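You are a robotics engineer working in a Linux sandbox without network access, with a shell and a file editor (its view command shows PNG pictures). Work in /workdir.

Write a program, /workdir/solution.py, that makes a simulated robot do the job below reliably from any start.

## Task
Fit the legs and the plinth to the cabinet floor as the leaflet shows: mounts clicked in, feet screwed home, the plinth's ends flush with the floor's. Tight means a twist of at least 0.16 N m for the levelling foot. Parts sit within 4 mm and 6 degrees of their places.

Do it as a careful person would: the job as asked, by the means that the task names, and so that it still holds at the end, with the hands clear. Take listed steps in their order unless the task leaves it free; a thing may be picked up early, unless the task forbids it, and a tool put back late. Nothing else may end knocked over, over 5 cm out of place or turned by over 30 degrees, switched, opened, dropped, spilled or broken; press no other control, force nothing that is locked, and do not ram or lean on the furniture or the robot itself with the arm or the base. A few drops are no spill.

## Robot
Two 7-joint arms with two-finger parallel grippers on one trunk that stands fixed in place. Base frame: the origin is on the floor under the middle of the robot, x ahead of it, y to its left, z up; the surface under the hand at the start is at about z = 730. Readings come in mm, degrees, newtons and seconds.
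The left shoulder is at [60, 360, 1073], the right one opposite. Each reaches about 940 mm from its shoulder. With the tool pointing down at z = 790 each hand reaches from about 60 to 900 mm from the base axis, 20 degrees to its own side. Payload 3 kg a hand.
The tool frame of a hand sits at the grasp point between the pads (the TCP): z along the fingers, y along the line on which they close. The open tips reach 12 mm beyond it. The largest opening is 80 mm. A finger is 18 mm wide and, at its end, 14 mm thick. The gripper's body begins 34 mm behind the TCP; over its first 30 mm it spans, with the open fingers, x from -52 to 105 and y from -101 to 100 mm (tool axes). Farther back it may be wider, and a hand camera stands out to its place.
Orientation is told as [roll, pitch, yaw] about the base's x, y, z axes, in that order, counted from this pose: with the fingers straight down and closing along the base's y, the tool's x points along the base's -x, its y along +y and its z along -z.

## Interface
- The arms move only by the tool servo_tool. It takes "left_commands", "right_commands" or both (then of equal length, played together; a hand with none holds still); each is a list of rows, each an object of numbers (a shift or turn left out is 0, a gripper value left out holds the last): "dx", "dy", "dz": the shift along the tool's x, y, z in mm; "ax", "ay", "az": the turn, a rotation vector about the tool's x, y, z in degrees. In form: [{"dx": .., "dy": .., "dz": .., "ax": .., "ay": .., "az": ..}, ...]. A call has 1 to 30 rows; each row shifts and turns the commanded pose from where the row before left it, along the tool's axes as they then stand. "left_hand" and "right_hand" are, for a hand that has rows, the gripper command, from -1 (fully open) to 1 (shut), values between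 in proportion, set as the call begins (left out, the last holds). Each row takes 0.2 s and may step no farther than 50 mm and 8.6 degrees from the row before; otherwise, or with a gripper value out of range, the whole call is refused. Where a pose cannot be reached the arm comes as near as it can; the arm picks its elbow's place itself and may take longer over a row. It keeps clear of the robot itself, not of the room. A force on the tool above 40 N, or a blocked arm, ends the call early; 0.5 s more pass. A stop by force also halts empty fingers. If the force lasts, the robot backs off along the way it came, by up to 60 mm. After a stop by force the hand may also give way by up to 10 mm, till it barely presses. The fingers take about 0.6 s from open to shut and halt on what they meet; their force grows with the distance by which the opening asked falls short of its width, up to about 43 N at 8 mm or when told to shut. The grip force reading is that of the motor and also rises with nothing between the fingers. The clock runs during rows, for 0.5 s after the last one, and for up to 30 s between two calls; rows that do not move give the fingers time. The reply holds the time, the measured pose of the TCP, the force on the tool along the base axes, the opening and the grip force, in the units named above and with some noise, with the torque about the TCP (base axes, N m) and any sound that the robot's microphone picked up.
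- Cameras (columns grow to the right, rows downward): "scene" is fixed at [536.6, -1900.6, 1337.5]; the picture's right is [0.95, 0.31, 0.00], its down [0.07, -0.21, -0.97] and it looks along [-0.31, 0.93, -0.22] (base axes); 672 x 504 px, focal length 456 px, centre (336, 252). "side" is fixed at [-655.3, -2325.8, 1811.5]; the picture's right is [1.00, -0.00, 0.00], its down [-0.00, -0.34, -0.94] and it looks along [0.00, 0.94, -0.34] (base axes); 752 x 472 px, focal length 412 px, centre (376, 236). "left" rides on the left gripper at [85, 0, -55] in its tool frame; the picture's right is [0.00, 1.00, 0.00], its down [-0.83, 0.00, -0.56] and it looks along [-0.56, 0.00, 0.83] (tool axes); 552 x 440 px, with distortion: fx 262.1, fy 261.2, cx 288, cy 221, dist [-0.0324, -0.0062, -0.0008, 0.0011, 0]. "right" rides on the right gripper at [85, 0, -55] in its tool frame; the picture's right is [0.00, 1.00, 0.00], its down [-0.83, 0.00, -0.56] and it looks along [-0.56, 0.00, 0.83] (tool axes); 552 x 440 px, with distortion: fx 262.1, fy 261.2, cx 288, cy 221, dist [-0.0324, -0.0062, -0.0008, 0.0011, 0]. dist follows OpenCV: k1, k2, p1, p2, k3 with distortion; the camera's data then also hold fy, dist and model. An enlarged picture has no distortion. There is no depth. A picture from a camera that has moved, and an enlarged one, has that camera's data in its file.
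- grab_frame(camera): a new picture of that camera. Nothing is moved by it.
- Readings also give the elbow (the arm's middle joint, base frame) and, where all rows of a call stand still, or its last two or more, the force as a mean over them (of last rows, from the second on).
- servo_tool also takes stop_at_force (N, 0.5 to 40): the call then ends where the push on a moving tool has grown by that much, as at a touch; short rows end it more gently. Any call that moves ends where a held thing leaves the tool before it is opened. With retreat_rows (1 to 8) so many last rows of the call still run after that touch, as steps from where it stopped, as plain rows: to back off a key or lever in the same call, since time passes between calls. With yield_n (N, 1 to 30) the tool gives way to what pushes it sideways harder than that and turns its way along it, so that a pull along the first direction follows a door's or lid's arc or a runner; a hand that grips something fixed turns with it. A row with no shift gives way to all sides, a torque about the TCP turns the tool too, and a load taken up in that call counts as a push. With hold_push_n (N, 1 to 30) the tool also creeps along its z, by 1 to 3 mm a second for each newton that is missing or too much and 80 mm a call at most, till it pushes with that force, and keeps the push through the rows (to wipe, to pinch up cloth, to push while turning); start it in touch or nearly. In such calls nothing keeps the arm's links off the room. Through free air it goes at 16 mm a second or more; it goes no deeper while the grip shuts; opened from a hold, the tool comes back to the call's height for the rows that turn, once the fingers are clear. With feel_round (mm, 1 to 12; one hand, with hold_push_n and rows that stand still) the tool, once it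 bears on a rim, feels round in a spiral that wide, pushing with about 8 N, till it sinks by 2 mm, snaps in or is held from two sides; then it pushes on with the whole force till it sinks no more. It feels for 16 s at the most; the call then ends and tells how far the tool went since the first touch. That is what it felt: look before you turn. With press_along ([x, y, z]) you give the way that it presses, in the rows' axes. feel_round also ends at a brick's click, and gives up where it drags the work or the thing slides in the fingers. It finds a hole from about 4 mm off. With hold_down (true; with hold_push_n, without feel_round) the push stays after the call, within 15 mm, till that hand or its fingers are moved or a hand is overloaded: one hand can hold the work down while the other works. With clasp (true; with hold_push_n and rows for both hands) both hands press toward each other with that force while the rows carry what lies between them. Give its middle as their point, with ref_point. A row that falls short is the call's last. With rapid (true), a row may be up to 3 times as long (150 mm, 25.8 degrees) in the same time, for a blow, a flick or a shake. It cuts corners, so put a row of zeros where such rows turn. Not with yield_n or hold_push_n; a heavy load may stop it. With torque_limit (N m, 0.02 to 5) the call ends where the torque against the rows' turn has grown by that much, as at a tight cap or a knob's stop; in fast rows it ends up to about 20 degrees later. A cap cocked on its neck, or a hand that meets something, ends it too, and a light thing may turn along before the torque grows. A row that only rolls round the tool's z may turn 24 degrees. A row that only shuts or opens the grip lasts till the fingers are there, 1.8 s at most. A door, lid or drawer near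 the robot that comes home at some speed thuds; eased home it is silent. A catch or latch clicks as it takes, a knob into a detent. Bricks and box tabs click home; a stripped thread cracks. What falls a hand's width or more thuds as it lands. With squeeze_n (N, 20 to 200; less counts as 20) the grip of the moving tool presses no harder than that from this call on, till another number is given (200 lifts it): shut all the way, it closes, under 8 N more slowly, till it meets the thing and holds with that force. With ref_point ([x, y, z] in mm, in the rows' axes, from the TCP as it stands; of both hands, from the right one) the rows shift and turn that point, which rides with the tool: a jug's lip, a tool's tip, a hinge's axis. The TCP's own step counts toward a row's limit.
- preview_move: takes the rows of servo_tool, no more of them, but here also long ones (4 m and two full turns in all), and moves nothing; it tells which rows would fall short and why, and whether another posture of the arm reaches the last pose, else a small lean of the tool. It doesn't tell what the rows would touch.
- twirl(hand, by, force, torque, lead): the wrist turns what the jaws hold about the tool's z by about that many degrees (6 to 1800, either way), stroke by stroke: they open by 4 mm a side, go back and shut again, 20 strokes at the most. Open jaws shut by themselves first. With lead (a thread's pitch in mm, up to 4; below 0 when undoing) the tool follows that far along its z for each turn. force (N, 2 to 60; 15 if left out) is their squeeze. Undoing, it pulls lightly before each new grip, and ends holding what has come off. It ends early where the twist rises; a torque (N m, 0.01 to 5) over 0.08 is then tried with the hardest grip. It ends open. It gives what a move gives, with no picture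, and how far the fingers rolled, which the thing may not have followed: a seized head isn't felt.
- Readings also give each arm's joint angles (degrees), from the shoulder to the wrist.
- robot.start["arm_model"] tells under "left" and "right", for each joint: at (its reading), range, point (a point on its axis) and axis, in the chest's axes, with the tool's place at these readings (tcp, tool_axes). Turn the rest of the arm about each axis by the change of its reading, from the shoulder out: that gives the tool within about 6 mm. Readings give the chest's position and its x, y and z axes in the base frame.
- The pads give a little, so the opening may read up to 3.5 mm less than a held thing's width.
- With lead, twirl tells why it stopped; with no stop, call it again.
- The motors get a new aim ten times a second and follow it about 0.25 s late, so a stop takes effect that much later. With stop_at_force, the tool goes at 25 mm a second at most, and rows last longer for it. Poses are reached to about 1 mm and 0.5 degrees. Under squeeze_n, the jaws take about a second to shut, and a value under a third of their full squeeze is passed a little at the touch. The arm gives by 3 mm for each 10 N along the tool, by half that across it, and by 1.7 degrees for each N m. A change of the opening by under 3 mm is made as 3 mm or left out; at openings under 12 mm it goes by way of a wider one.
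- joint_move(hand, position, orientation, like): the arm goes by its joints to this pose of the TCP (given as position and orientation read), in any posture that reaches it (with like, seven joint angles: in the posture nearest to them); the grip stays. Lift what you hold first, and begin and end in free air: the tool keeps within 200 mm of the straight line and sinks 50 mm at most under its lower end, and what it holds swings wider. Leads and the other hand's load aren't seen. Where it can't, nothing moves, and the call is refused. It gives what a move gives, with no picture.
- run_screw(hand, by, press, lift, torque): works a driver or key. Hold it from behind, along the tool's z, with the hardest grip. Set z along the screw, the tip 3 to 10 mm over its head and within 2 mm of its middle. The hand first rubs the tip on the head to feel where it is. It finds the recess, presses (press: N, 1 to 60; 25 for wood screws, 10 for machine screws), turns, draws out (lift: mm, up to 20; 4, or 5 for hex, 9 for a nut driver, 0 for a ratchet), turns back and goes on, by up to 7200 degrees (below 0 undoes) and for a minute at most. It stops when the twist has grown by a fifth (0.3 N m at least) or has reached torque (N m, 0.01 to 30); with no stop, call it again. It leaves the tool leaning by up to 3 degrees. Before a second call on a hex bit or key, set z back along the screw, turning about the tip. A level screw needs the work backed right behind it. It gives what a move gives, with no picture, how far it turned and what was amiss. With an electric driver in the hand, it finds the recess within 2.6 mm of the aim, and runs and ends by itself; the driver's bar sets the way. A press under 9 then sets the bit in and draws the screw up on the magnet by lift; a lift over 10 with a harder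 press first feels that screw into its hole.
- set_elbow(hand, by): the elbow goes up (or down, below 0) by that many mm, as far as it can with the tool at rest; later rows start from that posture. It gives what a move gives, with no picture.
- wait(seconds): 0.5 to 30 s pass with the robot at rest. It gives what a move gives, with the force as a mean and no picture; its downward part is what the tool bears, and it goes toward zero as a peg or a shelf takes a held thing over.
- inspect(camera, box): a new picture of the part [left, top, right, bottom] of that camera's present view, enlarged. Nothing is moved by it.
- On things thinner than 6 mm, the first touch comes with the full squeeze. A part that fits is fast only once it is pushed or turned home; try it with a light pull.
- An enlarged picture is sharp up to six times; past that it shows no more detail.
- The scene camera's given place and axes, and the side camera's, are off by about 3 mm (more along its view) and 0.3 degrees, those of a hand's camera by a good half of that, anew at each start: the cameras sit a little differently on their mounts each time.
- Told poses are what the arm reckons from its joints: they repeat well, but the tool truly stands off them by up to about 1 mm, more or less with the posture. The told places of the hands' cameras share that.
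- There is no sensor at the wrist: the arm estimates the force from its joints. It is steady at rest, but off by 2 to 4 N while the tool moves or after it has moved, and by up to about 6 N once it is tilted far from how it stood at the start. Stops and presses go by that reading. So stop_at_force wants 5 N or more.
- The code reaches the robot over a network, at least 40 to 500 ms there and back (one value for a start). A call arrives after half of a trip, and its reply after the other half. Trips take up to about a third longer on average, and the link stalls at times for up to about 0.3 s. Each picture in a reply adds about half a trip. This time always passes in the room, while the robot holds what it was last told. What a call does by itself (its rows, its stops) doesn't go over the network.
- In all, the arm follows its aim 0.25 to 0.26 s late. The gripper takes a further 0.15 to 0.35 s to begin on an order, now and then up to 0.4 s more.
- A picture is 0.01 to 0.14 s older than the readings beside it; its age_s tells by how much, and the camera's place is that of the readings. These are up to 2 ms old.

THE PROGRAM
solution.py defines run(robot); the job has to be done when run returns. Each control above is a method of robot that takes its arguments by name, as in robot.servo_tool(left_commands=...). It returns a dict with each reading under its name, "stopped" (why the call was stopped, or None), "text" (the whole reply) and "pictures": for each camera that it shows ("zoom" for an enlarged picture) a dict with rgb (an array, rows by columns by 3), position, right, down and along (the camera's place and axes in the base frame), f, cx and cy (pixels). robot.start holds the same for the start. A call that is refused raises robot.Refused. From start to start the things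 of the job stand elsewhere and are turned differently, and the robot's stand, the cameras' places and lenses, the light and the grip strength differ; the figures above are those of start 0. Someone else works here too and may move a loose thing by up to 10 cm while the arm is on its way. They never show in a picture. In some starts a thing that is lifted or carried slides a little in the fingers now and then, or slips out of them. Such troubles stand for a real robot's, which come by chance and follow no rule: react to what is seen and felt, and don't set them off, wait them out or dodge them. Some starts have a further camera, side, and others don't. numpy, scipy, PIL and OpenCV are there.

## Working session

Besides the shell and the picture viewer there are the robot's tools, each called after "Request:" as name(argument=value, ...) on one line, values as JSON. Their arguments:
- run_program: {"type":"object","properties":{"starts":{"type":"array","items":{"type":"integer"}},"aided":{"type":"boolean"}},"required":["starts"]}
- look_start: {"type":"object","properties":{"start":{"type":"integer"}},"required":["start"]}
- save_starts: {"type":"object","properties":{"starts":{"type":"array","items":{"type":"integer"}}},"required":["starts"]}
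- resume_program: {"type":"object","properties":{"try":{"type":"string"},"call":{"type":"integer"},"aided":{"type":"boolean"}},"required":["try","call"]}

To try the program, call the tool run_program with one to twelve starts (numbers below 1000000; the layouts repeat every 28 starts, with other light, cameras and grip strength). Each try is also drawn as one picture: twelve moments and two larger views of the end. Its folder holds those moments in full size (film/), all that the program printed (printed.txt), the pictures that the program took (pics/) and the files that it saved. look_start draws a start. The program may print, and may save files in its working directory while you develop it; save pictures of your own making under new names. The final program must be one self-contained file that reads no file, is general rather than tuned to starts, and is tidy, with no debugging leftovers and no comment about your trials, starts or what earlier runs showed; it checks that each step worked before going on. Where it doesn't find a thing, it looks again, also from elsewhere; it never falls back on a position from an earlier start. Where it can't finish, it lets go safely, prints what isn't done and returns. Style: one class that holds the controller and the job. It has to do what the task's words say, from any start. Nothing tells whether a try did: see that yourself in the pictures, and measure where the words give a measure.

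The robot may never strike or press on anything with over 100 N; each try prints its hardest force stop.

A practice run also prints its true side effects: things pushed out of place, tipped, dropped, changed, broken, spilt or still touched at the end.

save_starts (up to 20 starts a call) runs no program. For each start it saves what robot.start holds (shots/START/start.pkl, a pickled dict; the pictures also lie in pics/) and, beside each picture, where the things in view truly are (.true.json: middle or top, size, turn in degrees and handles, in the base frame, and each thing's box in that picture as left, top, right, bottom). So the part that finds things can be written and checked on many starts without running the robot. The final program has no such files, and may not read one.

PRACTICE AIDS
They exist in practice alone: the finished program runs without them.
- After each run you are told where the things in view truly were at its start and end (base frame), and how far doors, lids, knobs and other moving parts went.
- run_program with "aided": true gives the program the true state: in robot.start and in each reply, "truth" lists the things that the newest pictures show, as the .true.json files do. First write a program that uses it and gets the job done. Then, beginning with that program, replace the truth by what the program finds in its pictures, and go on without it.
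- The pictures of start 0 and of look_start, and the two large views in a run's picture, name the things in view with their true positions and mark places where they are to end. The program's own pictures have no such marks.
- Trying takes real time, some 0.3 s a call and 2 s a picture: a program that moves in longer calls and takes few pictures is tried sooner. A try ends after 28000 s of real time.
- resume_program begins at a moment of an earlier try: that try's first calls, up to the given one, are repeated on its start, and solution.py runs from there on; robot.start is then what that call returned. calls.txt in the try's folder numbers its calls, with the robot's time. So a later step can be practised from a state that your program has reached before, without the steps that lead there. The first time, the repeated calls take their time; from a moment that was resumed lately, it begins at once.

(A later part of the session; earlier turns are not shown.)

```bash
    # ------------------------------------------------------------ handling parts

    def check_grip(self):
        if abs(self.gap() - self.held.width + 1) > 4.5:
            raise RuntimeError(f"the {self.held.kind} isn't between the fingers")

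    def pick(self, plan, targets, most_slant):
        """Looks at a part from close by and takes it up. False if the look leaves no way to take it."""
        thing = plan.thing
        for _ in range(3):
            dbg_plan(plan)  #DBG
            self.travel(plan.hand, shifted(plan.tool, 65 * plan.back), 80)
            self.examine(thing)
            before, plan = plan, self.plan(thing, targets, most_slant, like=plan.tool)
            if not plan:
                return False
            if plan.hand == before.hand and angle(plan.tool, before.tool) < 25:
                break
        self.travel(plan.hand, shifted(plan.tool, 65 * plan.back), plan.width + 14)
        above = max(corners(thing)[:, 2].max() - plan.tool[2, 3] + 22, 30)
        self.move(shifted(plan.tool, above * plan.back), step=10)
        for _ in range(2):
            if self.lower(plan.tool, step=5) < 1.5:
                break
        else:
            self.setbacks.append(plan.tool)
            raise RuntimeError(f"the fingers met something on the way to a {thing.kind}")
        self.set_fingers(0)
        self.loose = [other for other in self.loose if other is not thing]
        self.held, thing.grip, thing.width = thing, inverse(plan.tool) @ thing.pose, plan.width
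        self.check_grip()
        self.rise(40, step=10)
        self.check_grip()
        return True

    def bring(self, targets, height, aside=0.0):
        """Carries the held part over the best of its target poses, and that far away from the camera; returns it."""
        held, room = self.held, self.room()
        like = self.tool() if min(apart(self.tool()[:3, 3], target[:3, 3]) for target in targets) < 70 else None
        target = self.placing(room, self.hand, held.grip, held.width, targets, like)[1]
        if target is None:
            raise RuntimeError(f"the hand has no room to put the {held.kind} in place")
        tool = target @ inverse(held.grip)
        self.travel(self.hand, shifted(tool, height * Z - aside * unit(tool[:3, 0] * [1, 1, 0])))
        self.check_grip()
        return target

    def release(self):
        """Opens the fingers and lifts them off; returns the part."""
        thing = self.held
        thing.pose = self.tool() @ thing.grip
        self.aim[self.hand] = self.tool()
        self.set_fingers(thing.width + 10)
        self.held = None
        self.rise(65, step=15)
        return thing

    def set_down(self, targets):
        """Sets the held part down on the table."""
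        held = self.held
        self.bring(targets, 50)
        self.see_held(self.look(apply(self.tool() @ held.grip, SHAPES[held.kind].middle), 115))
        goal = self.bring(targets, 40) @ inverse(held.grip)
        self.move(shifted(goal, 8 * Z), step=10)
        self.lower(shifted(goal, -6 * Z))
        self.loose.append(self.release())
        self.examine(held)

    def table_poses(self, thing, hands, rotation=np.eye(3)):
        return [resting(thing.kind, turn(Z, yaw) @ rotation, spot, TABLE)
                for spot in self.free_spots(thing, hands) for yaw in range(0, 360, 30)]

    def fetch(self, thing, hands=HANDS):
        """Sets a part down in the clear, in reach of these hands and as upright as one move allows."""
        for rotation, *_ in sorted(RESTS[thing.kind], key=lambda rest: lean(rest[0])):
            if lean(rotation) < lean(thing.pose) + 10:
                targets = self.table_poses(thing, hands, rotation)
                plan = targets and self.plan(thing, targets, 180)
                if plan:
                    if self.pick(plan, targets, 180):
                        self.set_down(targets)
                    return True
        return False

    def make_way(self, things, hands=HANDS):
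        """Fetches one of these parts, or else a neighbour that is in the hand's way."""
        neighbours = [other for other in self.loose if any(0 < apart(middle(other), middle(thing)) < 150 for thing in things)]
        if not (any(self.fetch(thing, hands) for thing in things) or any(self.fetch(thing) for thing in things + neighbours)):
            raise RuntimeError("no part that is needed can be gripped")

    def recover(self):
        """Gets the hand clear and empty: what it holds is lowered onto the open table."""
        self.aim[self.hand] = self.tool()
        held = self.held if self.held and self.gap() > 4 else None
        self.held = None
        if held:
            self.rise(max(CRUISE - self.tool()[2, 3], 0), step=20)
            held.pose = self.tool() @ held.grip
            for spot in self.free_spots(held, [self.hand])[:1]:
                self.travel(self.hand, tool_pose([*spot, TABLE + 110], yaw_and_tilt(self.tool())[0]))
                self.lower(shifted(self.aim[self.hand], -96 * Z))
            self.set_fingers(self.gap() + 12)
        self.rise(max(CRUISE - self.tool()[2, 3], 0), step=20)

    # ------------------------------------------------------------ fitting

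    def sight(self, seat, homes):
        """Sees the held part and its seat in one picture, so that the camera's errors cancel; returns the home."""
        held, stack = self.held, self.fitted[seat]
        under = {"mount": self.floor, "foot": stack.get("leg")}.get(held.kind, stack.get("mount"))
        for _ in range(3):
            home = self.bring(homes, FITS[held.kind][0] + 35, 30)
            rim = home[:3, 3] + (21 * Z if under.kind == "mount" else 0)
            part = apply(self.tool() @ held.grip, SHAPES[held.kind].middle * (held.kind != "leg"))
            view, grip = self.look((rim + part) / 2, 125), held.grip
            self.see_held(view)
            if distance(grip, held.grip) < 6 and angle(grip, held.grip) < 7:
                break
        view.blockers += [(SHAPES[held.kind], self.tool() @ held.grip)]
        view.blockers += placed(thing for thing in self.assembly() if thing is not under)
        starts = [shifted(under.pose, [dx, dy, 0]) for dx, dy in ((0, 0), (4, 0), (-4, 0), (0, 4), (0, -4))]
        slack = [0.05, 0.05, 0.3, 3, 3, 3] if under is self.floor else [0.3, 0.3, 0.5, 3, 3, 3]
        at, score = best_fit(view, under.kind, starts, slack, enough=SURE[under.kind])
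        dbg_fit(view, "seat", under.kind, at, score, under.pose)  #DBG
        if score < SEEN[under.kind]:
            raise RuntimeError(f"the seat for a {held.kind} wasn't seen")
        return shifted(home, apply(at @ inverse(under.pose), rim) - rim), unit(rim - view.pose[:3, 3])

    def insert(self, home, ray):
        """Lowers the held part into its seat, feeling for the way in if it lands on the rim, and pushes it home."""
        kind = self.held.kind
        rim, push, _ = FITS[kind]
        goal = home @ inverse(self.held.grip)
        self.move(shifted(goal, (rim + 14) * Z), shifted(goal, (rim + 4) * Z), step=10)
        for _ in range(2):
            height = self.lower(shifted(goal, -4 * Z)) - 4
            if height < rim + 2.5:
                break
        dbg(f"touch at {height:.2f} (rim {rim})")  #DBG
        if height > rim - 2.5:
            # The picture leaves the depth along the line of sight in doubt; the touch tells it.
            goal = shifted(goal, np.clip(height - rim - TOUCH_BIAS[kind], -2, 2) * ray / ray[2])
            touch = self.tool()[2, 3]
            for poke in POKES:
                spot = pose(goal[:3, :3], [*(goal[:2, 3] + poke), touch + 1.5])
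                self.move(shifted(self.aim[self.hand], (touch + 2 - self.aim[self.hand][2, 3]) * Z), spot, spot)
                self.press(push, 6)
                dbg(f"poke {np.round(poke, 2)} {np.round(self.tool()[:3, 3] - goal[:3, 3], 2)}")  #DBG
                if self.tool()[2, 3] < touch - 2.5:
                    break
            else:
                raise RuntimeError(f"the {kind} found no way in")
        self.press(push, 10)
        dbg(f"pressed {np.round(self.tool()[:3, 3] - goal[:3, 3], 2)}")  #DBG

    def screw_home(self):
        for _ in range(5):
            stopped = self.command("twirl", hand=self.hand, by=720, force=20, torque=FOOT_TWIST, lead=FOOT_PITCH)
            self.aim[self.hand] = self.tool()
            if stopped:
                break
        if "torque" not in str(stopped):
            raise RuntimeError("the foot didn't come tight")

    def fit_part(self, kind):
        """One try to fit the next part of a kind, or to bring one to where it can be taken."""
        seats = [seat for seat in (FRONT if kind == "clip" else range(len(SEATS))) if kind not in self.fitted[seat]]
        homes, slant = self.homes(kind, seats[0]), FITS[kind][2]
        things = [thing for thing in self.loose if thing.kind == kind]
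        if not things:
            raise RuntimeError(f"no {kind} was seen")

        def targets(thing):
            return homes + [home @ pose(turn(Z, 90)) for home in homes if kind == "mount" and not thing.pegs_known]

        plans = [plan for plan in (self.plan(thing, targets(thing), slant) for thing in things) if plan]
        if not plans:
            hands = [hand for hand in HANDS if apart(self.shoulder[hand], homes[0][:3, 3]) < 785]
            return self.make_way(things, hands or HANDS)
        plan = min(plans, key=lambda plan: plan.cost)
        thing = plan.thing
        if not self.pick(plan, targets(thing), slant):
            return
        if kind == "mount" and not thing.pegs_known:
            self.see_pegs()
        room = self.room()
        seat = next((seat for seat in seats
                     if self.placing(room, self.hand, thing.grip, thing.width, self.homes(kind, seat))[0] < 6), seats[0])
        if self.placing(room, self.hand, thing.grip, thing.width, self.homes(kind, seat))[1] is None:
            return self.set_down(self.table_poses(thing, [self.hand]))
        home, ray = self.sight(seat, self.homes(kind, seat))
        self.sounds = []
        self.insert(home, ray)
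        if kind == "foot":
            self.screw_home()
        self.release()
        view = self.look(apply(home, SHAPES[kind].middle), 115)
        view.blockers += placed(self.assembly())
        at, score = best_fit(view, kind, [home], [2, 2, 2, 1, 1, 4])
        dbg_fit(view, f"fitted {self.sounds}", kind, at, score, home)  #DBG
        thing.pose = home
        self.fitted[seat][kind] = thing

    def bring_near(self):
        """Fetches one leg or foot that the hands couldn't take once the legs stand in the way. True if there is none."""
        later = [Record(kind=kind, pose=self.homes(kind, seat)[0]) for kind in ("leg", "foot") for seat in range(len(SEATS))]
        room = self.room(self.loose, later)
        plans = [(thing, self.plan(thing, [], FITS[thing.kind][2], room=room)) for thing in self.loose
                 if apart(middle(thing), middle(self.floor)) > 0]
        awkward = [thing for thing, plan in plans if not plan or plan.cost > 3]
        dbg(f"awkward {[(t.kind, np.round(middle(t)).tolist(), p and round(p.cost, 1)) for t, p in plans if not p or p.cost > 2]}")  #DBG
        awkward.sort(key=lambda thing: (thing.kind != "leg", middle(thing)[0]))
        return not any(self.fetch(thing) for thing in awkward)

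    def persist(self, what, step, done):
        """Repeats a step till it is done; after a setback the table is surveyed again."""
        setbacks = 0
        for _ in range(40):
            try:
                if setbacks and not self.fresh:
                    self.recover()
                    self.survey()
                    self.fresh = True
                if step() or done():
                    return
            except (RuntimeError, self.robot.Refused) as trouble:
                print(f"{what}: {trouble}")
                setbacks, self.fresh = setbacks + 1, False
                if setbacks > 8:
                    break
        raise TimeoutError(what)

    def count(self, kind):
        return sum(kind in seat for seat in self.fitted)

    def work(self):
        for self.hand in reversed(HANDS):
            self.move(shifted(self.tool(), (PARKED[self.hand][2, 3] - self.tool()[2, 3]) * Z), PARKED[self.hand], opening=80)
        self.persist("survey", self.survey, lambda: self.floor)
        for kind, count in NEEDED.items():
            if kind == "leg":
                self.persist("fetching", self.bring_near, lambda: False)
            self.persist(kind, lambda: self.fit_part(kind), lambda: self.count(kind) == count)
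        self.travel(self.hand, PARKED[self.hand])
E
python3 - <<'E'
s=open('/workdir/dev/p2_models.py').read()
s=s.replace('''STAND = shape''','''JIG_RIM = np.array([[-104, -90, -164, 164, -26, 0], [90, 104, -164, 164, -26, 0], [-104, 104, -164, -150, -26, 0],
                    [-104, 104, 150, 164, -26, 0]], float)
PEGS = shape(*SHAPES["mount"].solids[2:], spacing=1)
STAND = shape''')
s=s.replace("# How each thing may lie",'''# The share of a thing's edges that a close picture has to confirm for it to count as seen, and as seen for sure.
SEEN = {"mount": 0.5, "clip": 0.55, "leg": 0.5, "foot": 0.4, "floor": 0.6, "plinth": 0.5}
SURE = {"mount": 0.7, "clip": 0.75, "leg": 0.65, "foot": 0.6, "floor": 0.8, "plinth": 0.7}
TOUCH_BIAS = {"mount": 0.0, "clip": 0.0, "leg": 0.0, "foot": 0.0}

# How each thing may lie''')
open('/workdir/dev/p2_models.py','w').write(s)
E
cat > dev/p9_run.py <<'E'


def run(robot):
    fitter = Fitter(robot)
    try:
        fitter.work()
    except TimeoutError as failure:
        print("gave up at", failure)
E
cat > dev/x_dbg.py <<'E'

import pickle,time
DBG=Record(n=0,t=0.0,calls=0,truth={},t0=time.time())
def dbg(m): print(f"[{DBG.t:5.0f}s] {m}",flush=True)
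def ps(T): return f"{np.round(T[:3,3],1).tolist()} yaw {heading(T[:3,0]):.1f} lean {lean(T):.1f}"
def dbg_reply(s,name,a):
    r=s.reading; DBG.t=r['time']; h=s.hand
    extra=[x[:150] for x in r['text'].split('\n') if not x.startswith(('left_','right_','chest','time','left joints','right joints')) and 'changed by as much' not in x]
    if extra or name=='twirl': dbg(f"  {name} {h} {r[h+'_position']} F{r[h+'_ft_force']} gap {r[h+'_finger_gap']} {extra}")
def dbg_things(s):
    dbg('floor '+ps(s.floor.pose)+' plinth '+ps(s.plinth.pose))
    dbg(' '.join(f"{t.kind}({middle(t)[0]:.0f},{middle(t)[1]:.0f},{middle(t)[2]:.0f}{',l%d'%lean(t.pose) if lean(t.pose)>5 else ''};{t.score:.2f})" for t in sorted(s.loose,key=lambda t:t.kind)))
def dbg_plan(p):
    y,t=yaw_and_tilt(p.tool); dbg(f"pick {p.thing.kind} {np.round(middle(p.thing)).tolist()} lean {lean(p.thing.pose):.0f} {p.hand} yaw {y:.0f} tilt {np.linalg.norm(t):.0f} z {p.tool[2,3]:.1f} cost {p.cost:.1f} real {time.time()-DBG.t0:.0f}")
def dbg_fit(v,tag,kind,at,score,start):
    DBG.n+=1
    im=(((v.rgb/255.)**0.6*255)).astype(np.uint8)[:,:,::-1].copy()
    f=match_edges(v,SHAPES[kind],at,1.0)
    if f:
        for p,m,c in zip(project(v,f.points),f.miss,f.clarity):
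            col=(0,255,0) if abs(m)<max(0.3,f.grain) and c>0.4 else (0,0,255) if c>0.4 else (255,128,0)
            cv2.circle(im,(int(p[0]*16),int(p[1]*16)),16,col,-1,cv2.LINE_AA,4)
    cv2.putText(im,f"{tag[:20]} {kind} {score:.2f}",(4,34),0,0.6,(0,255,255),2)
    cv2.imwrite(f"f{DBG.n:03d}.jpg",im)
    w=Record(**vars(v)); w.blurred={}; w.rgb=cv2.imencode('.png',v.rgb)[1]
    w.blockers=[(Record(solids=[Record(corners=q.corners,normals=q.normals,offsets=q.offsets) for q in b.solids]),T) for b,T in v.blockers]
    pickle.dump((w,tag,kind,at,score,start),open(f"f{DBG.n:03d}.pkl",'wb'))
    dbg(f"  f{DBG.n:03d} {tag} {kind} {score:.2f} d{np.round(apply(at,SHAPES[kind].middle)-apply(start,SHAPES[kind].middle),1).tolist()} r{np.round(turn_between(start,at),1).tolist()}")
E
cat > dev/build.sh <<'E'
#!/bin/sh
# build.sh            : debug build      build.sh final : clean build      build.sh file.py : experiment instead of p9
cd /workdir
if [ "$1" = final ]; then cat dev/p[0-9]_*.py | grep -v '#DBG' > solution.py
elif [ -n "$1" ]; then cat dev/p[0-8]_*.py dev/x_dbg.py "$1" > solution.py
else cat dev/p[0-8]_*.py dev/x_dbg.py dev/p9_run.py > solution.py; fi
python3 -m py_compile solution.py && rm -rf __pycache__
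E
dev/build.sh && wc -l solution.py
```

```text
1273 solution.py
```

```bash
cd /workdir && cat dev/build.sh && wc -l dev/p*.py dev/x_dbg.py solution.py
```

```text
#!/bin/sh
# build.sh            : debug build      build.sh final : clean build      build.sh file.py : experiment instead of p9
cd /workdir
if [ "$1" = final ]; then cat dev/p[0-9]_*.py | grep -v '#DBG' > solution.py
elif [ -n "$1" ]; then cat dev/p[0-8]_*.py dev/x_dbg.py "$1" > solution.py
else cat dev/p[0-8]_*.py dev/x_dbg.py dev/p9_run.py > solution.py; fi
python3 -m py_compile solution.py && rm -rf __pycache__
   250 dev/p1_geom.py
    94 dev/p2_models.py
   177 dev/p3_find.py
   109 dev/p4_plan.py
   607 dev/p5_ctrl.py
     8 dev/p9_run.py
    28 dev/x_dbg.py
  1273 solution.py
  2546 total
```

```bash
cd /workdir && cat dev/p0*.py dev/p1_geom.py dev/p2_models.py
```

```text
"""Fits leg mounts, plinth clips, legs, levelling feet and the plinth to a cabinet floor.

Lengths are in mm and poses are 4x4 matrices in the robot's base frame.
"""
from functools import lru_cache
from types import SimpleNamespace as Record

import cv2
import numpy as np
from scipy import ndimage
from scipy.spatial.transform import Rotation

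X, Y, Z = np.eye(3)


# ---------------------------------------------------------------- poses

def turn(axis, degrees):
    return cv2.Rodrigues(np.radians(degrees) * np.asarray(axis, float))[0]


def pose(rotation=np.eye(3), position=(0, 0, 0)):
    out = np.eye(4)
    out[:3, :3], out[:3, 3] = rotation, position
    return out


def inverse(frame):
    return pose(frame[:3, :3].T, -frame[:3, :3].T @ frame[:3, 3])


def apply(frame, points):
    return np.asarray(points, float) @ frame[:3, :3].T + frame[:3, 3]


def shifted(frame, by):
    return pose(frame[:3, :3], frame[:3, 3] + by)


def unit(vector):
    return vector / np.maximum(np.linalg.norm(vector, axis=-1, keepdims=True), 1e-9)


def turn_between(first, second):
    """Rotation vector (degrees, base axes) from one pose's orientation to another's."""
    return Rotation.from_matrix(second[:3, :3] @ first[:3, :3].T).as_rotvec(degrees=True)


def distance(first, second):
    return float(np.linalg.norm(first[:3, 3] - second[:3, 3]))


def angle(first, second):
    return float(np.degrees(np.arccos(np.clip(((first[:3, :3] * second[:3, :3]).sum() - 1) / 2, -1, 1))))


def lean(frame):
    """Degrees between a pose's z axis and straight up."""
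    return float(np.degrees(np.arccos(np.clip(frame[2, 2], -1, 1))))


def heading(vector):
    return float(np.degrees(np.arctan2(vector[1], vector[0])))


def wrapped(degrees, period=360):
    return (degrees + period / 2) % period - period / 2


# ---------------------------------------------------------------- shapes

def circle(radius, x=0.0, y=0.0, sides=32):
    angles = np.arange(sides) * 2 * np.pi / sides
    return np.c_[x + radius * np.cos(angles), y + radius * np.sin(angles)]


def rectangle(x0, x1, y0, y1):
    return np.array([[x0, y0], [x1, y0], [x1, y1], [x0, y1]], float)


def square(side):
    return rectangle(-side / 2, side / 2, -side / 2, side / 2)


def rounded_square(side, radius):
    angles = np.radians(np.linspace(0, 90, 5))
    corner = side / 2 - radius + radius * np.c_[np.cos(angles), np.sin(angles)]
    return np.vstack([corner @ turn(Z, 90 * k)[:2, :2].T for k in range(4)])


def prism(outline, bottom, top, holes=(), soft=False):
    """An upright convex prism with holes in its top. Soft edges only count as outlines."""
    along = unit(np.roll(outline, -1, 0) - outline)
    walls = np.c_[along[:, 1], -along[:, 0], np.zeros(len(outline))]
    lower, upper = (np.c_[outline, np.full(len(outline), z)] for z in (bottom, top))
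    edges = []
    for i in range(len(outline)):
        j = (i + 1) % len(outline)
        edges.append((upper[i], upper[j], Z, walls[i], soft))
        edges.append((lower[i], lower[j], -Z, walls[i], True))
        edges.append((lower[j], upper[j], walls[i], walls[j], soft or len(outline) > 4))
    for hole in holes:
        rim = np.c_[hole, np.full(len(hole), top)]
        for a, b in zip(rim, np.roll(rim, -1, 0)):
            edges.append((a, b, Z, np.cross(Z, unit(b - a)), soft))
    offsets = np.r_[(walls * lower).sum(1), top, -bottom]
    return Record(corners=np.vstack([lower, upper]), normals=np.vstack([walls, Z, -Z]), offsets=offsets, edges=edges)


def shape(*solids, spacing=2.0):
    """Solids joined to one body, with points along its edges for matching and over its skin for clearance."""
    rows, skin = [], []
    for solid in solids:
        for a, b, face, other, outline_only in solid.edges:
            count = max(1, int(np.linalg.norm(b - a) / spacing + 0.37))
            for share in (np.arange(count) + 0.5) / count:
                rows.append(np.r_[a + share * (b - a), unit(b - a), face, other, outline_only])
        skin.append(solid.corners)
    rows = np.array(rows)
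    skin = np.vstack(skin + [rows[:, :3]])
    skin = skin[np.unique(np.round(skin / 4), axis=0, return_index=True)[1]]
    corners = np.vstack([solid.corners for solid in solids])
    return Record(solids=solids, points=rows[:, :3], tangents=rows[:, 3:6], faces=rows[:, 6:9], others=rows[:, 9:12],
                  outline_only=rows[:, 12] > 0, skin=skin, corners=corners,
                  middle=(corners.min(0) + corners.max(0)) / 2)


def hidden(solids, points, eye, grow=-0.1):
    """Which points lie behind or inside the solids, seen from the eye."""
    out = np.zeros(len(points), bool)
    for solid in solids:
        outside = points @ solid.normals.T - (solid.offsets + grow)
        rate = (eye - points) @ solid.normals.T
        crossing = -outside / np.where(np.abs(rate) < 1e-9, 1e-9, rate)
        enters = np.where(rate < -1e-9, crossing, 0).max(1).clip(0)
        leaves = np.where(rate < -1e-9, 1, crossing).min(1).clip(None, 1)
        out |= enters < leaves
    return out


# ---------------------------------------------------------------- pictures

def make_view(picture):
    """A picture without distortion, its camera's pose (x right, y down, z along) and what stands in front of it."""
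    axes = Rotation.from_matrix(np.c_[picture["right"], picture["down"], picture["along"]]).as_matrix()
    lens = np.array([[picture["f"], 0, picture["cx"] - 0.5], [0, picture.get("fy", picture["f"]), picture["cy"] - 0.5], Z])
    rgb = np.asarray(picture["rgb"])
    size = rgb.shape[1::-1]
    if np.any(picture.get("dist", 0)):
        maps = cv2.initUndistortRectifyMap(lens, np.array(picture["dist"], float), None, lens, size, cv2.CV_32FC1)
        rgb = cv2.remap(rgb, *maps, cv2.INTER_CUBIC, borderMode=cv2.BORDER_REPLICATE)
    return Record(rgb=rgb, pose=pose(axes, picture["position"]), lens=lens, size=np.array(size), blurred={}, blockers=[])


def project(view, points):
    local = apply(inverse(view.pose), np.atleast_2d(points))
    return (local[:, :2] / np.maximum(local[:, 2:], 1.0)).clip(-3, 3) * np.diag(view.lens)[:2] + view.lens[:2, 2]


def in_picture(view, pixels, border=2):
    return ((pixels >= border) & (pixels <= view.size - 1 - border)).all(1)


def blocked(view, points):
    out = np.zeros(len(points), bool)
    for body, at in view.blockers:
        back = inverse(at)
        out |= hidden(body.solids, apply(back, points), apply(back, view.pose[:3, 3]), grow=0.6)
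    return out


def log_image(view, step=1):
    if step not in view.blurred:
        view.blurred[step] = np.log(cv2.GaussianBlur(view.rgb.astype(np.float32), (0, 0), 0.8 * step) + 14)
    return view.blurred[step]


def sample(image, pixels):
    return cv2.remap(image, pixels.astype(np.float32), None, cv2.INTER_LINEAR, borderMode=cv2.BORDER_REPLICATE)


def match_edges(view, body, at, reach):
    """For the body's visible edge points: how far (mm, across the edge) the picture shows an edge, and how clearly."""
    eye = apply(inverse(at), view.pose[:3, 3])
    facing, other = (((eye - body.points) * normals).sum(1) > 0 for normals in (body.faces, body.others))
    index = np.flatnonzero(np.where(body.outline_only, facing ^ other, facing | other))
    index = index[in_picture(view, project(view, apply(at, body.points[index])), 3)]
    index = index[~hidden(body.solids, body.points[index], eye)]
    index = index[~blocked(view, apply(at, body.points[index]))]
    if len(index) < 3:
        return None
    points, tangents = apply(at, body.points[index]), body.tangents[index] @ at[:3, :3].T
    across = unit(np.cross(points - view.pose[:3, 3], tangents))
    pixels = project(view, points)
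    along = unit(project(view, points + 0.1 * tangents) - pixels)
    normal = along[:, ::-1] * [1, -1]
    scale = ((project(view, points + 0.1 * across) - pixels) * normal).sum(1) / 0.1
    normal, scale = normal * np.sign(scale)[:, None], np.abs(scale).clip(1e-3)
    span = max(reach * np.median(scale), 2.0)
    step = 1 if span < 12 else 2 if span < 26 else 4
    offsets = np.arange(-int(span / step) - 3, int(span / step) + 4) * step
    lines = pixels[:, None] + offsets[None, :, None] * normal[:, None]
    profile = sum(sample(log_image(view, step), lines + k * step * along[:, None]) for k in (-1.5, 0, 1.5)) / 3
    slope = np.linalg.norm(profile[:, 2:] - profile[:, :-2], axis=2) / np.sqrt(3)
    before, here, after = slope[:, :-2], slope[:, 1:-1], slope[:, 2:]
    merit = (here >= before) * (here >= after) * here / (here + 0.12) * np.exp(-(offsets[2:-2] / span) ** 2)
    rows, best = np.arange(len(index)), merit.argmax(1)
    before, here, after = before[rows, best], here[rows, best], after[rows, best]
    peak = offsets[2:-2][best] + step * (0.5 * (after - before) / np.maximum(2 * here - before - after, 1e-6)).clip(-1, 1)
    return Record(index=index, points=points, across=across, miss=peak / scale, grain=1 / np.median(scale),
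                  clarity=here ** 2 / (here ** 2 + 0.045 ** 2) * (merit[rows, best] > 0))


def edge_terms(found, about, reach):
    """Rows, residuals and robust weights of the least squares problem for a small turn about a point and a shift."""
    rows = np.c_[np.cross(found.points - about, found.across) * np.pi / 180, found.across]
    spread = max(reach / 3, 0.6 * found.grain)
    weight = found.clarity / (1 + (found.miss / spread) ** 2) ** 2 / max(spread, 0.3) ** 2
    return rows, found.miss, weight


def fit_pose(views, body, start, slack, reaches=(4, 3, 2, 2, 1.2, 0.8, 0.6), axes=np.eye(3)):
    """Moves a body till its edges lie on the pictures'. Slack: expected error of the start about and along the axes."""
    at, about = start, apply(start, body.middle)
    both = np.kron(np.eye(2), axes)
    prior = both @ np.diag(1 / np.square(slack)) @ both.T
    for reach in reaches:
        centre = apply(at, body.middle)
        matrix, vector = prior.copy(), -prior @ np.r_[turn_between(start, at), centre - about]
        for view in views:
            found = match_edges(view, body, at, reach)
            if found:
                rows, miss, weight = edge_terms(found, centre, reach)
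                matrix += (rows.T * weight) @ rows
                vector += (rows.T * weight) @ miss
        step = np.linalg.solve(matrix, vector)
        rotation = Rotation.from_rotvec(step[:3], degrees=True).as_matrix() @ at[:3, :3]
        at = pose(rotation, centre + step[3:] - rotation @ body.middle)
    return at


def edge_score(views, body, at, within=0.6):
    """The share of the body's visible edges that the pictures confirm."""
    marks = []
    for view in views:
        found = match_edges(view, body, at, 1.5 * within)
        if found:
            marks.append(found.clarity * np.exp(-(found.miss / max(within, found.grain)) ** 2))
    marks = np.concatenate(marks or [[]])
    return float(marks.sum() / max(len(marks), 25))


# ---------------------------------------------------------------- the things and the hand

TABLE = 730.0
FLOOR_TOP = TABLE + 26
SEATS = [(55, -112), (55, 112), (-40, -112), (-40, 112)]
FRONT = (2, 3)
NEEDED = {"mount": 4, "clip": 2, "leg": 4, "foot": 4}
PLATE, LEG_LENGTH, CHANNEL = 3.0, 77.5, 37.2

SHAPES = {
    "mount": shape(prism(rounded_square(51.9, 5.7), 0.1, 2.9, soft=True), prism(square(30.15), 3, 24, [square(22.7)]),
                   *(prism(circle(3.9, x, sides=12), -10.6, 0, soft=True) for x in (-16, 16))),
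    "clip": shape(prism(square(37.4), 0, 18, [square(31)]), prism(rectangle(18, 30, -6, 6), 0, 17.95, soft=True),
                  prism(rectangle(29.2, 31.6, -15.85, 15.85), 0, 33.6, soft=True),
                  prism(rectangle(42.9, 45.4, -15.85, 15.85), 0, 17.6, soft=True),
                  prism(rectangle(31, 43.5, -15.8, 15.8), 0, 3.1, soft=True)),
    "leg": shape(prism(square(21.7), 0, 20.8, soft=True), prism(circle(14.55), 20.8, LEG_LENGTH, [circle(10.28)])),
    "foot": shape(prism(circle(22.9, sides=48), 0, 15.7), prism(circle(8.8, sides=16), -13, 0, soft=True)),
    "floor": shape(prism(rectangle(-90, 90, -150, 150), -8, 0,
                         [circle(4.25, x, y + dy, 24) for x, y in SEATS for dy in (-16, 16)], soft=True), spacing=4),
    "plinth": shape(prism(rectangle(-5, 5, -150, 150), 0, 85), spacing=4),
    "mount board": shape(prism(rectangle(-80, 80, -85, 85), 0, 18), spacing=5),
    "leg board": shape(prism(rectangle(-130, 130, -75, 75), 0, 20), spacing=5),
    "leaflet": shape(prism(rectangle(0, 340, -210, 210), -1, 0, soft=True), spacing=6),
}
JIG = shape(prism(rectangle(-104, 104, -164, 164), -26, -5), spacing=50)
JIG_RIM = np.array([[-104, -90, -164, 164, -26, 0], [90, 104, -164, 164, -26, 0], [-104, 104, -164, -150, -26, 0],
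                    [-104, 104, 150, 164, -26, 0]], float)
PEGS = shape(*SHAPES["mount"].solids[2:], spacing=1)
STAND = shape(prism(rectangle(-26, 26, -102, 102), -6, 16), spacing=50)

# The share of a thing's edges that a close picture has to confirm for it to count as seen, and as seen for sure.
SEEN = {"mount": 0.5, "clip": 0.55, "leg": 0.5, "foot": 0.4, "floor": 0.6, "plinth": 0.5}
SURE = {"mount": 0.7, "clip": 0.75, "leg": 0.65, "foot": 0.6, "floor": 0.8, "plinth": 0.7}
TOUCH_BIAS = {"mount": 0.0, "clip": 0.0, "leg": 0.0, "foot": 0.0}

# How each thing may lie: its turn from upright, the yaw after which it looks the same, the steps to try and a weight.
RESTS = {
    "mount": [(turn(X, 0), 90, 10, 1), (turn(X, 27), 360, 15, 0.95), (turn(X, 118), 360, 15, 0.85),
              (turn(Y, 118), 360, 15, 0.85), (turn(X, 180), 90, 15, 0.85)],
    "clip": [(turn(X, 0), 360, 10, 1), (turn(X, 90), 360, 15, 0.85), (turn(X, -90), 360, 15, 0.85),
             (turn(Y, 90), 360, 15, 0.85), (turn(Y, -90), 360, 15, 0.85), (turn(Y, -162), 360, 15, 0.85)],
    "leg": [(turn(X, 0), 90, 90, 1), (turn(X, 90), 360, 10, 0.95), (turn(X, 180), 90, 30, 0.85)],
    "foot": [(turn(X, 0), 360, 360, 1), (turn(X, 39), 360, 20, 0.95), (turn(X, 90), 360, 15, 0.85),
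             (turn(X, 180), 360, 360, 0.85)],
    "floor": [(turn(X, 0), 360, 2, 1)],
    "plinth": [(turn(X, 0), 180, 1, 1)],
    "mount board": [(turn(X, 0), 180, 2, 1)],
    "leg board": [(turn(X, 0), 180, 2, 1)],
    "leaflet": [(turn(Y, -57), 360, 1, 1)],
}

DOWN = np.diag([-1.0, 1.0, -1.0])
CAMERA = pose(np.c_[Y, [-0.8269, 0, -0.5624], [-0.5624, 0, 0.8269]], [85, 0, -55])
HANDS = ("left", "right")
ROW_KEYS = ("dx", "dy", "dz", "ax", "ay", "az")
SIDE = {"left": 1, "right": -1}


def finger_boxes(gap):
    """The fingers in the tool's frame, as rows of x0, x1, y0, y1, z0, z1."""
    half = gap / 2
    boxes = np.array([[-9, 9, half, half + 14, -6, 12], [-10, 10, half + 7, half + 21, -16, -6],
                      [-11, 11, half + 11, half + 27, -34, -16]])
    return np.vstack([boxes, boxes[:, [0, 1, 3, 2, 4, 5]] * [1, 1, -1, -1, 1, 1]])


PALM_BOXES = np.array([[-19, 19, -103, 103, -70, -34], [-28, 28, -103, 103, -150, -70], [-54, -19, -18, 18, -84, -45],
                       [72, 110, -15, 15, -85, -47], [19, 80, -8, 8, -100, -70]], float)


def box_body(boxes):
    return Record(solids=[prism(rectangle(*box[:4]), *box[4:]) for box in boxes])


def tool_pose(position, yaw=0.0, tilt=(0, 0, 0)):
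    """The tool pointing down, turned by yaw and then leant by a level rotation vector."""
    return pose(turn(tilt, 1) @ turn(Z, yaw) @ DOWN, position)


def yaw_and_tilt(tool):
    x, y, z = tool[:3, 2]
    tilt = unit(np.array([y, -x, 0])) * np.degrees(np.arctan2(np.hypot(x, y), -z))
    return heading(turn(tilt, -1) @ -tool[:3, 0]), tilt


def viewpoint(target, away, slope, bearing, facing_back=False):
    """The tool pose whose camera looks at a point from that far, down that slope and along that bearing."""
    pitch = 55.8 - slope if not facing_back else 124.2 - slope
    tool = tool_pose((0, 0, 0), bearing + 180 * facing_back, -pitch * turn(Z, bearing) @ Y)
    camera = tool @ CAMERA
    return shifted(tool, target - away * camera[:3, 2] - camera[:3, 3])cat: 'dev/p0*.py': No such file or directory
```

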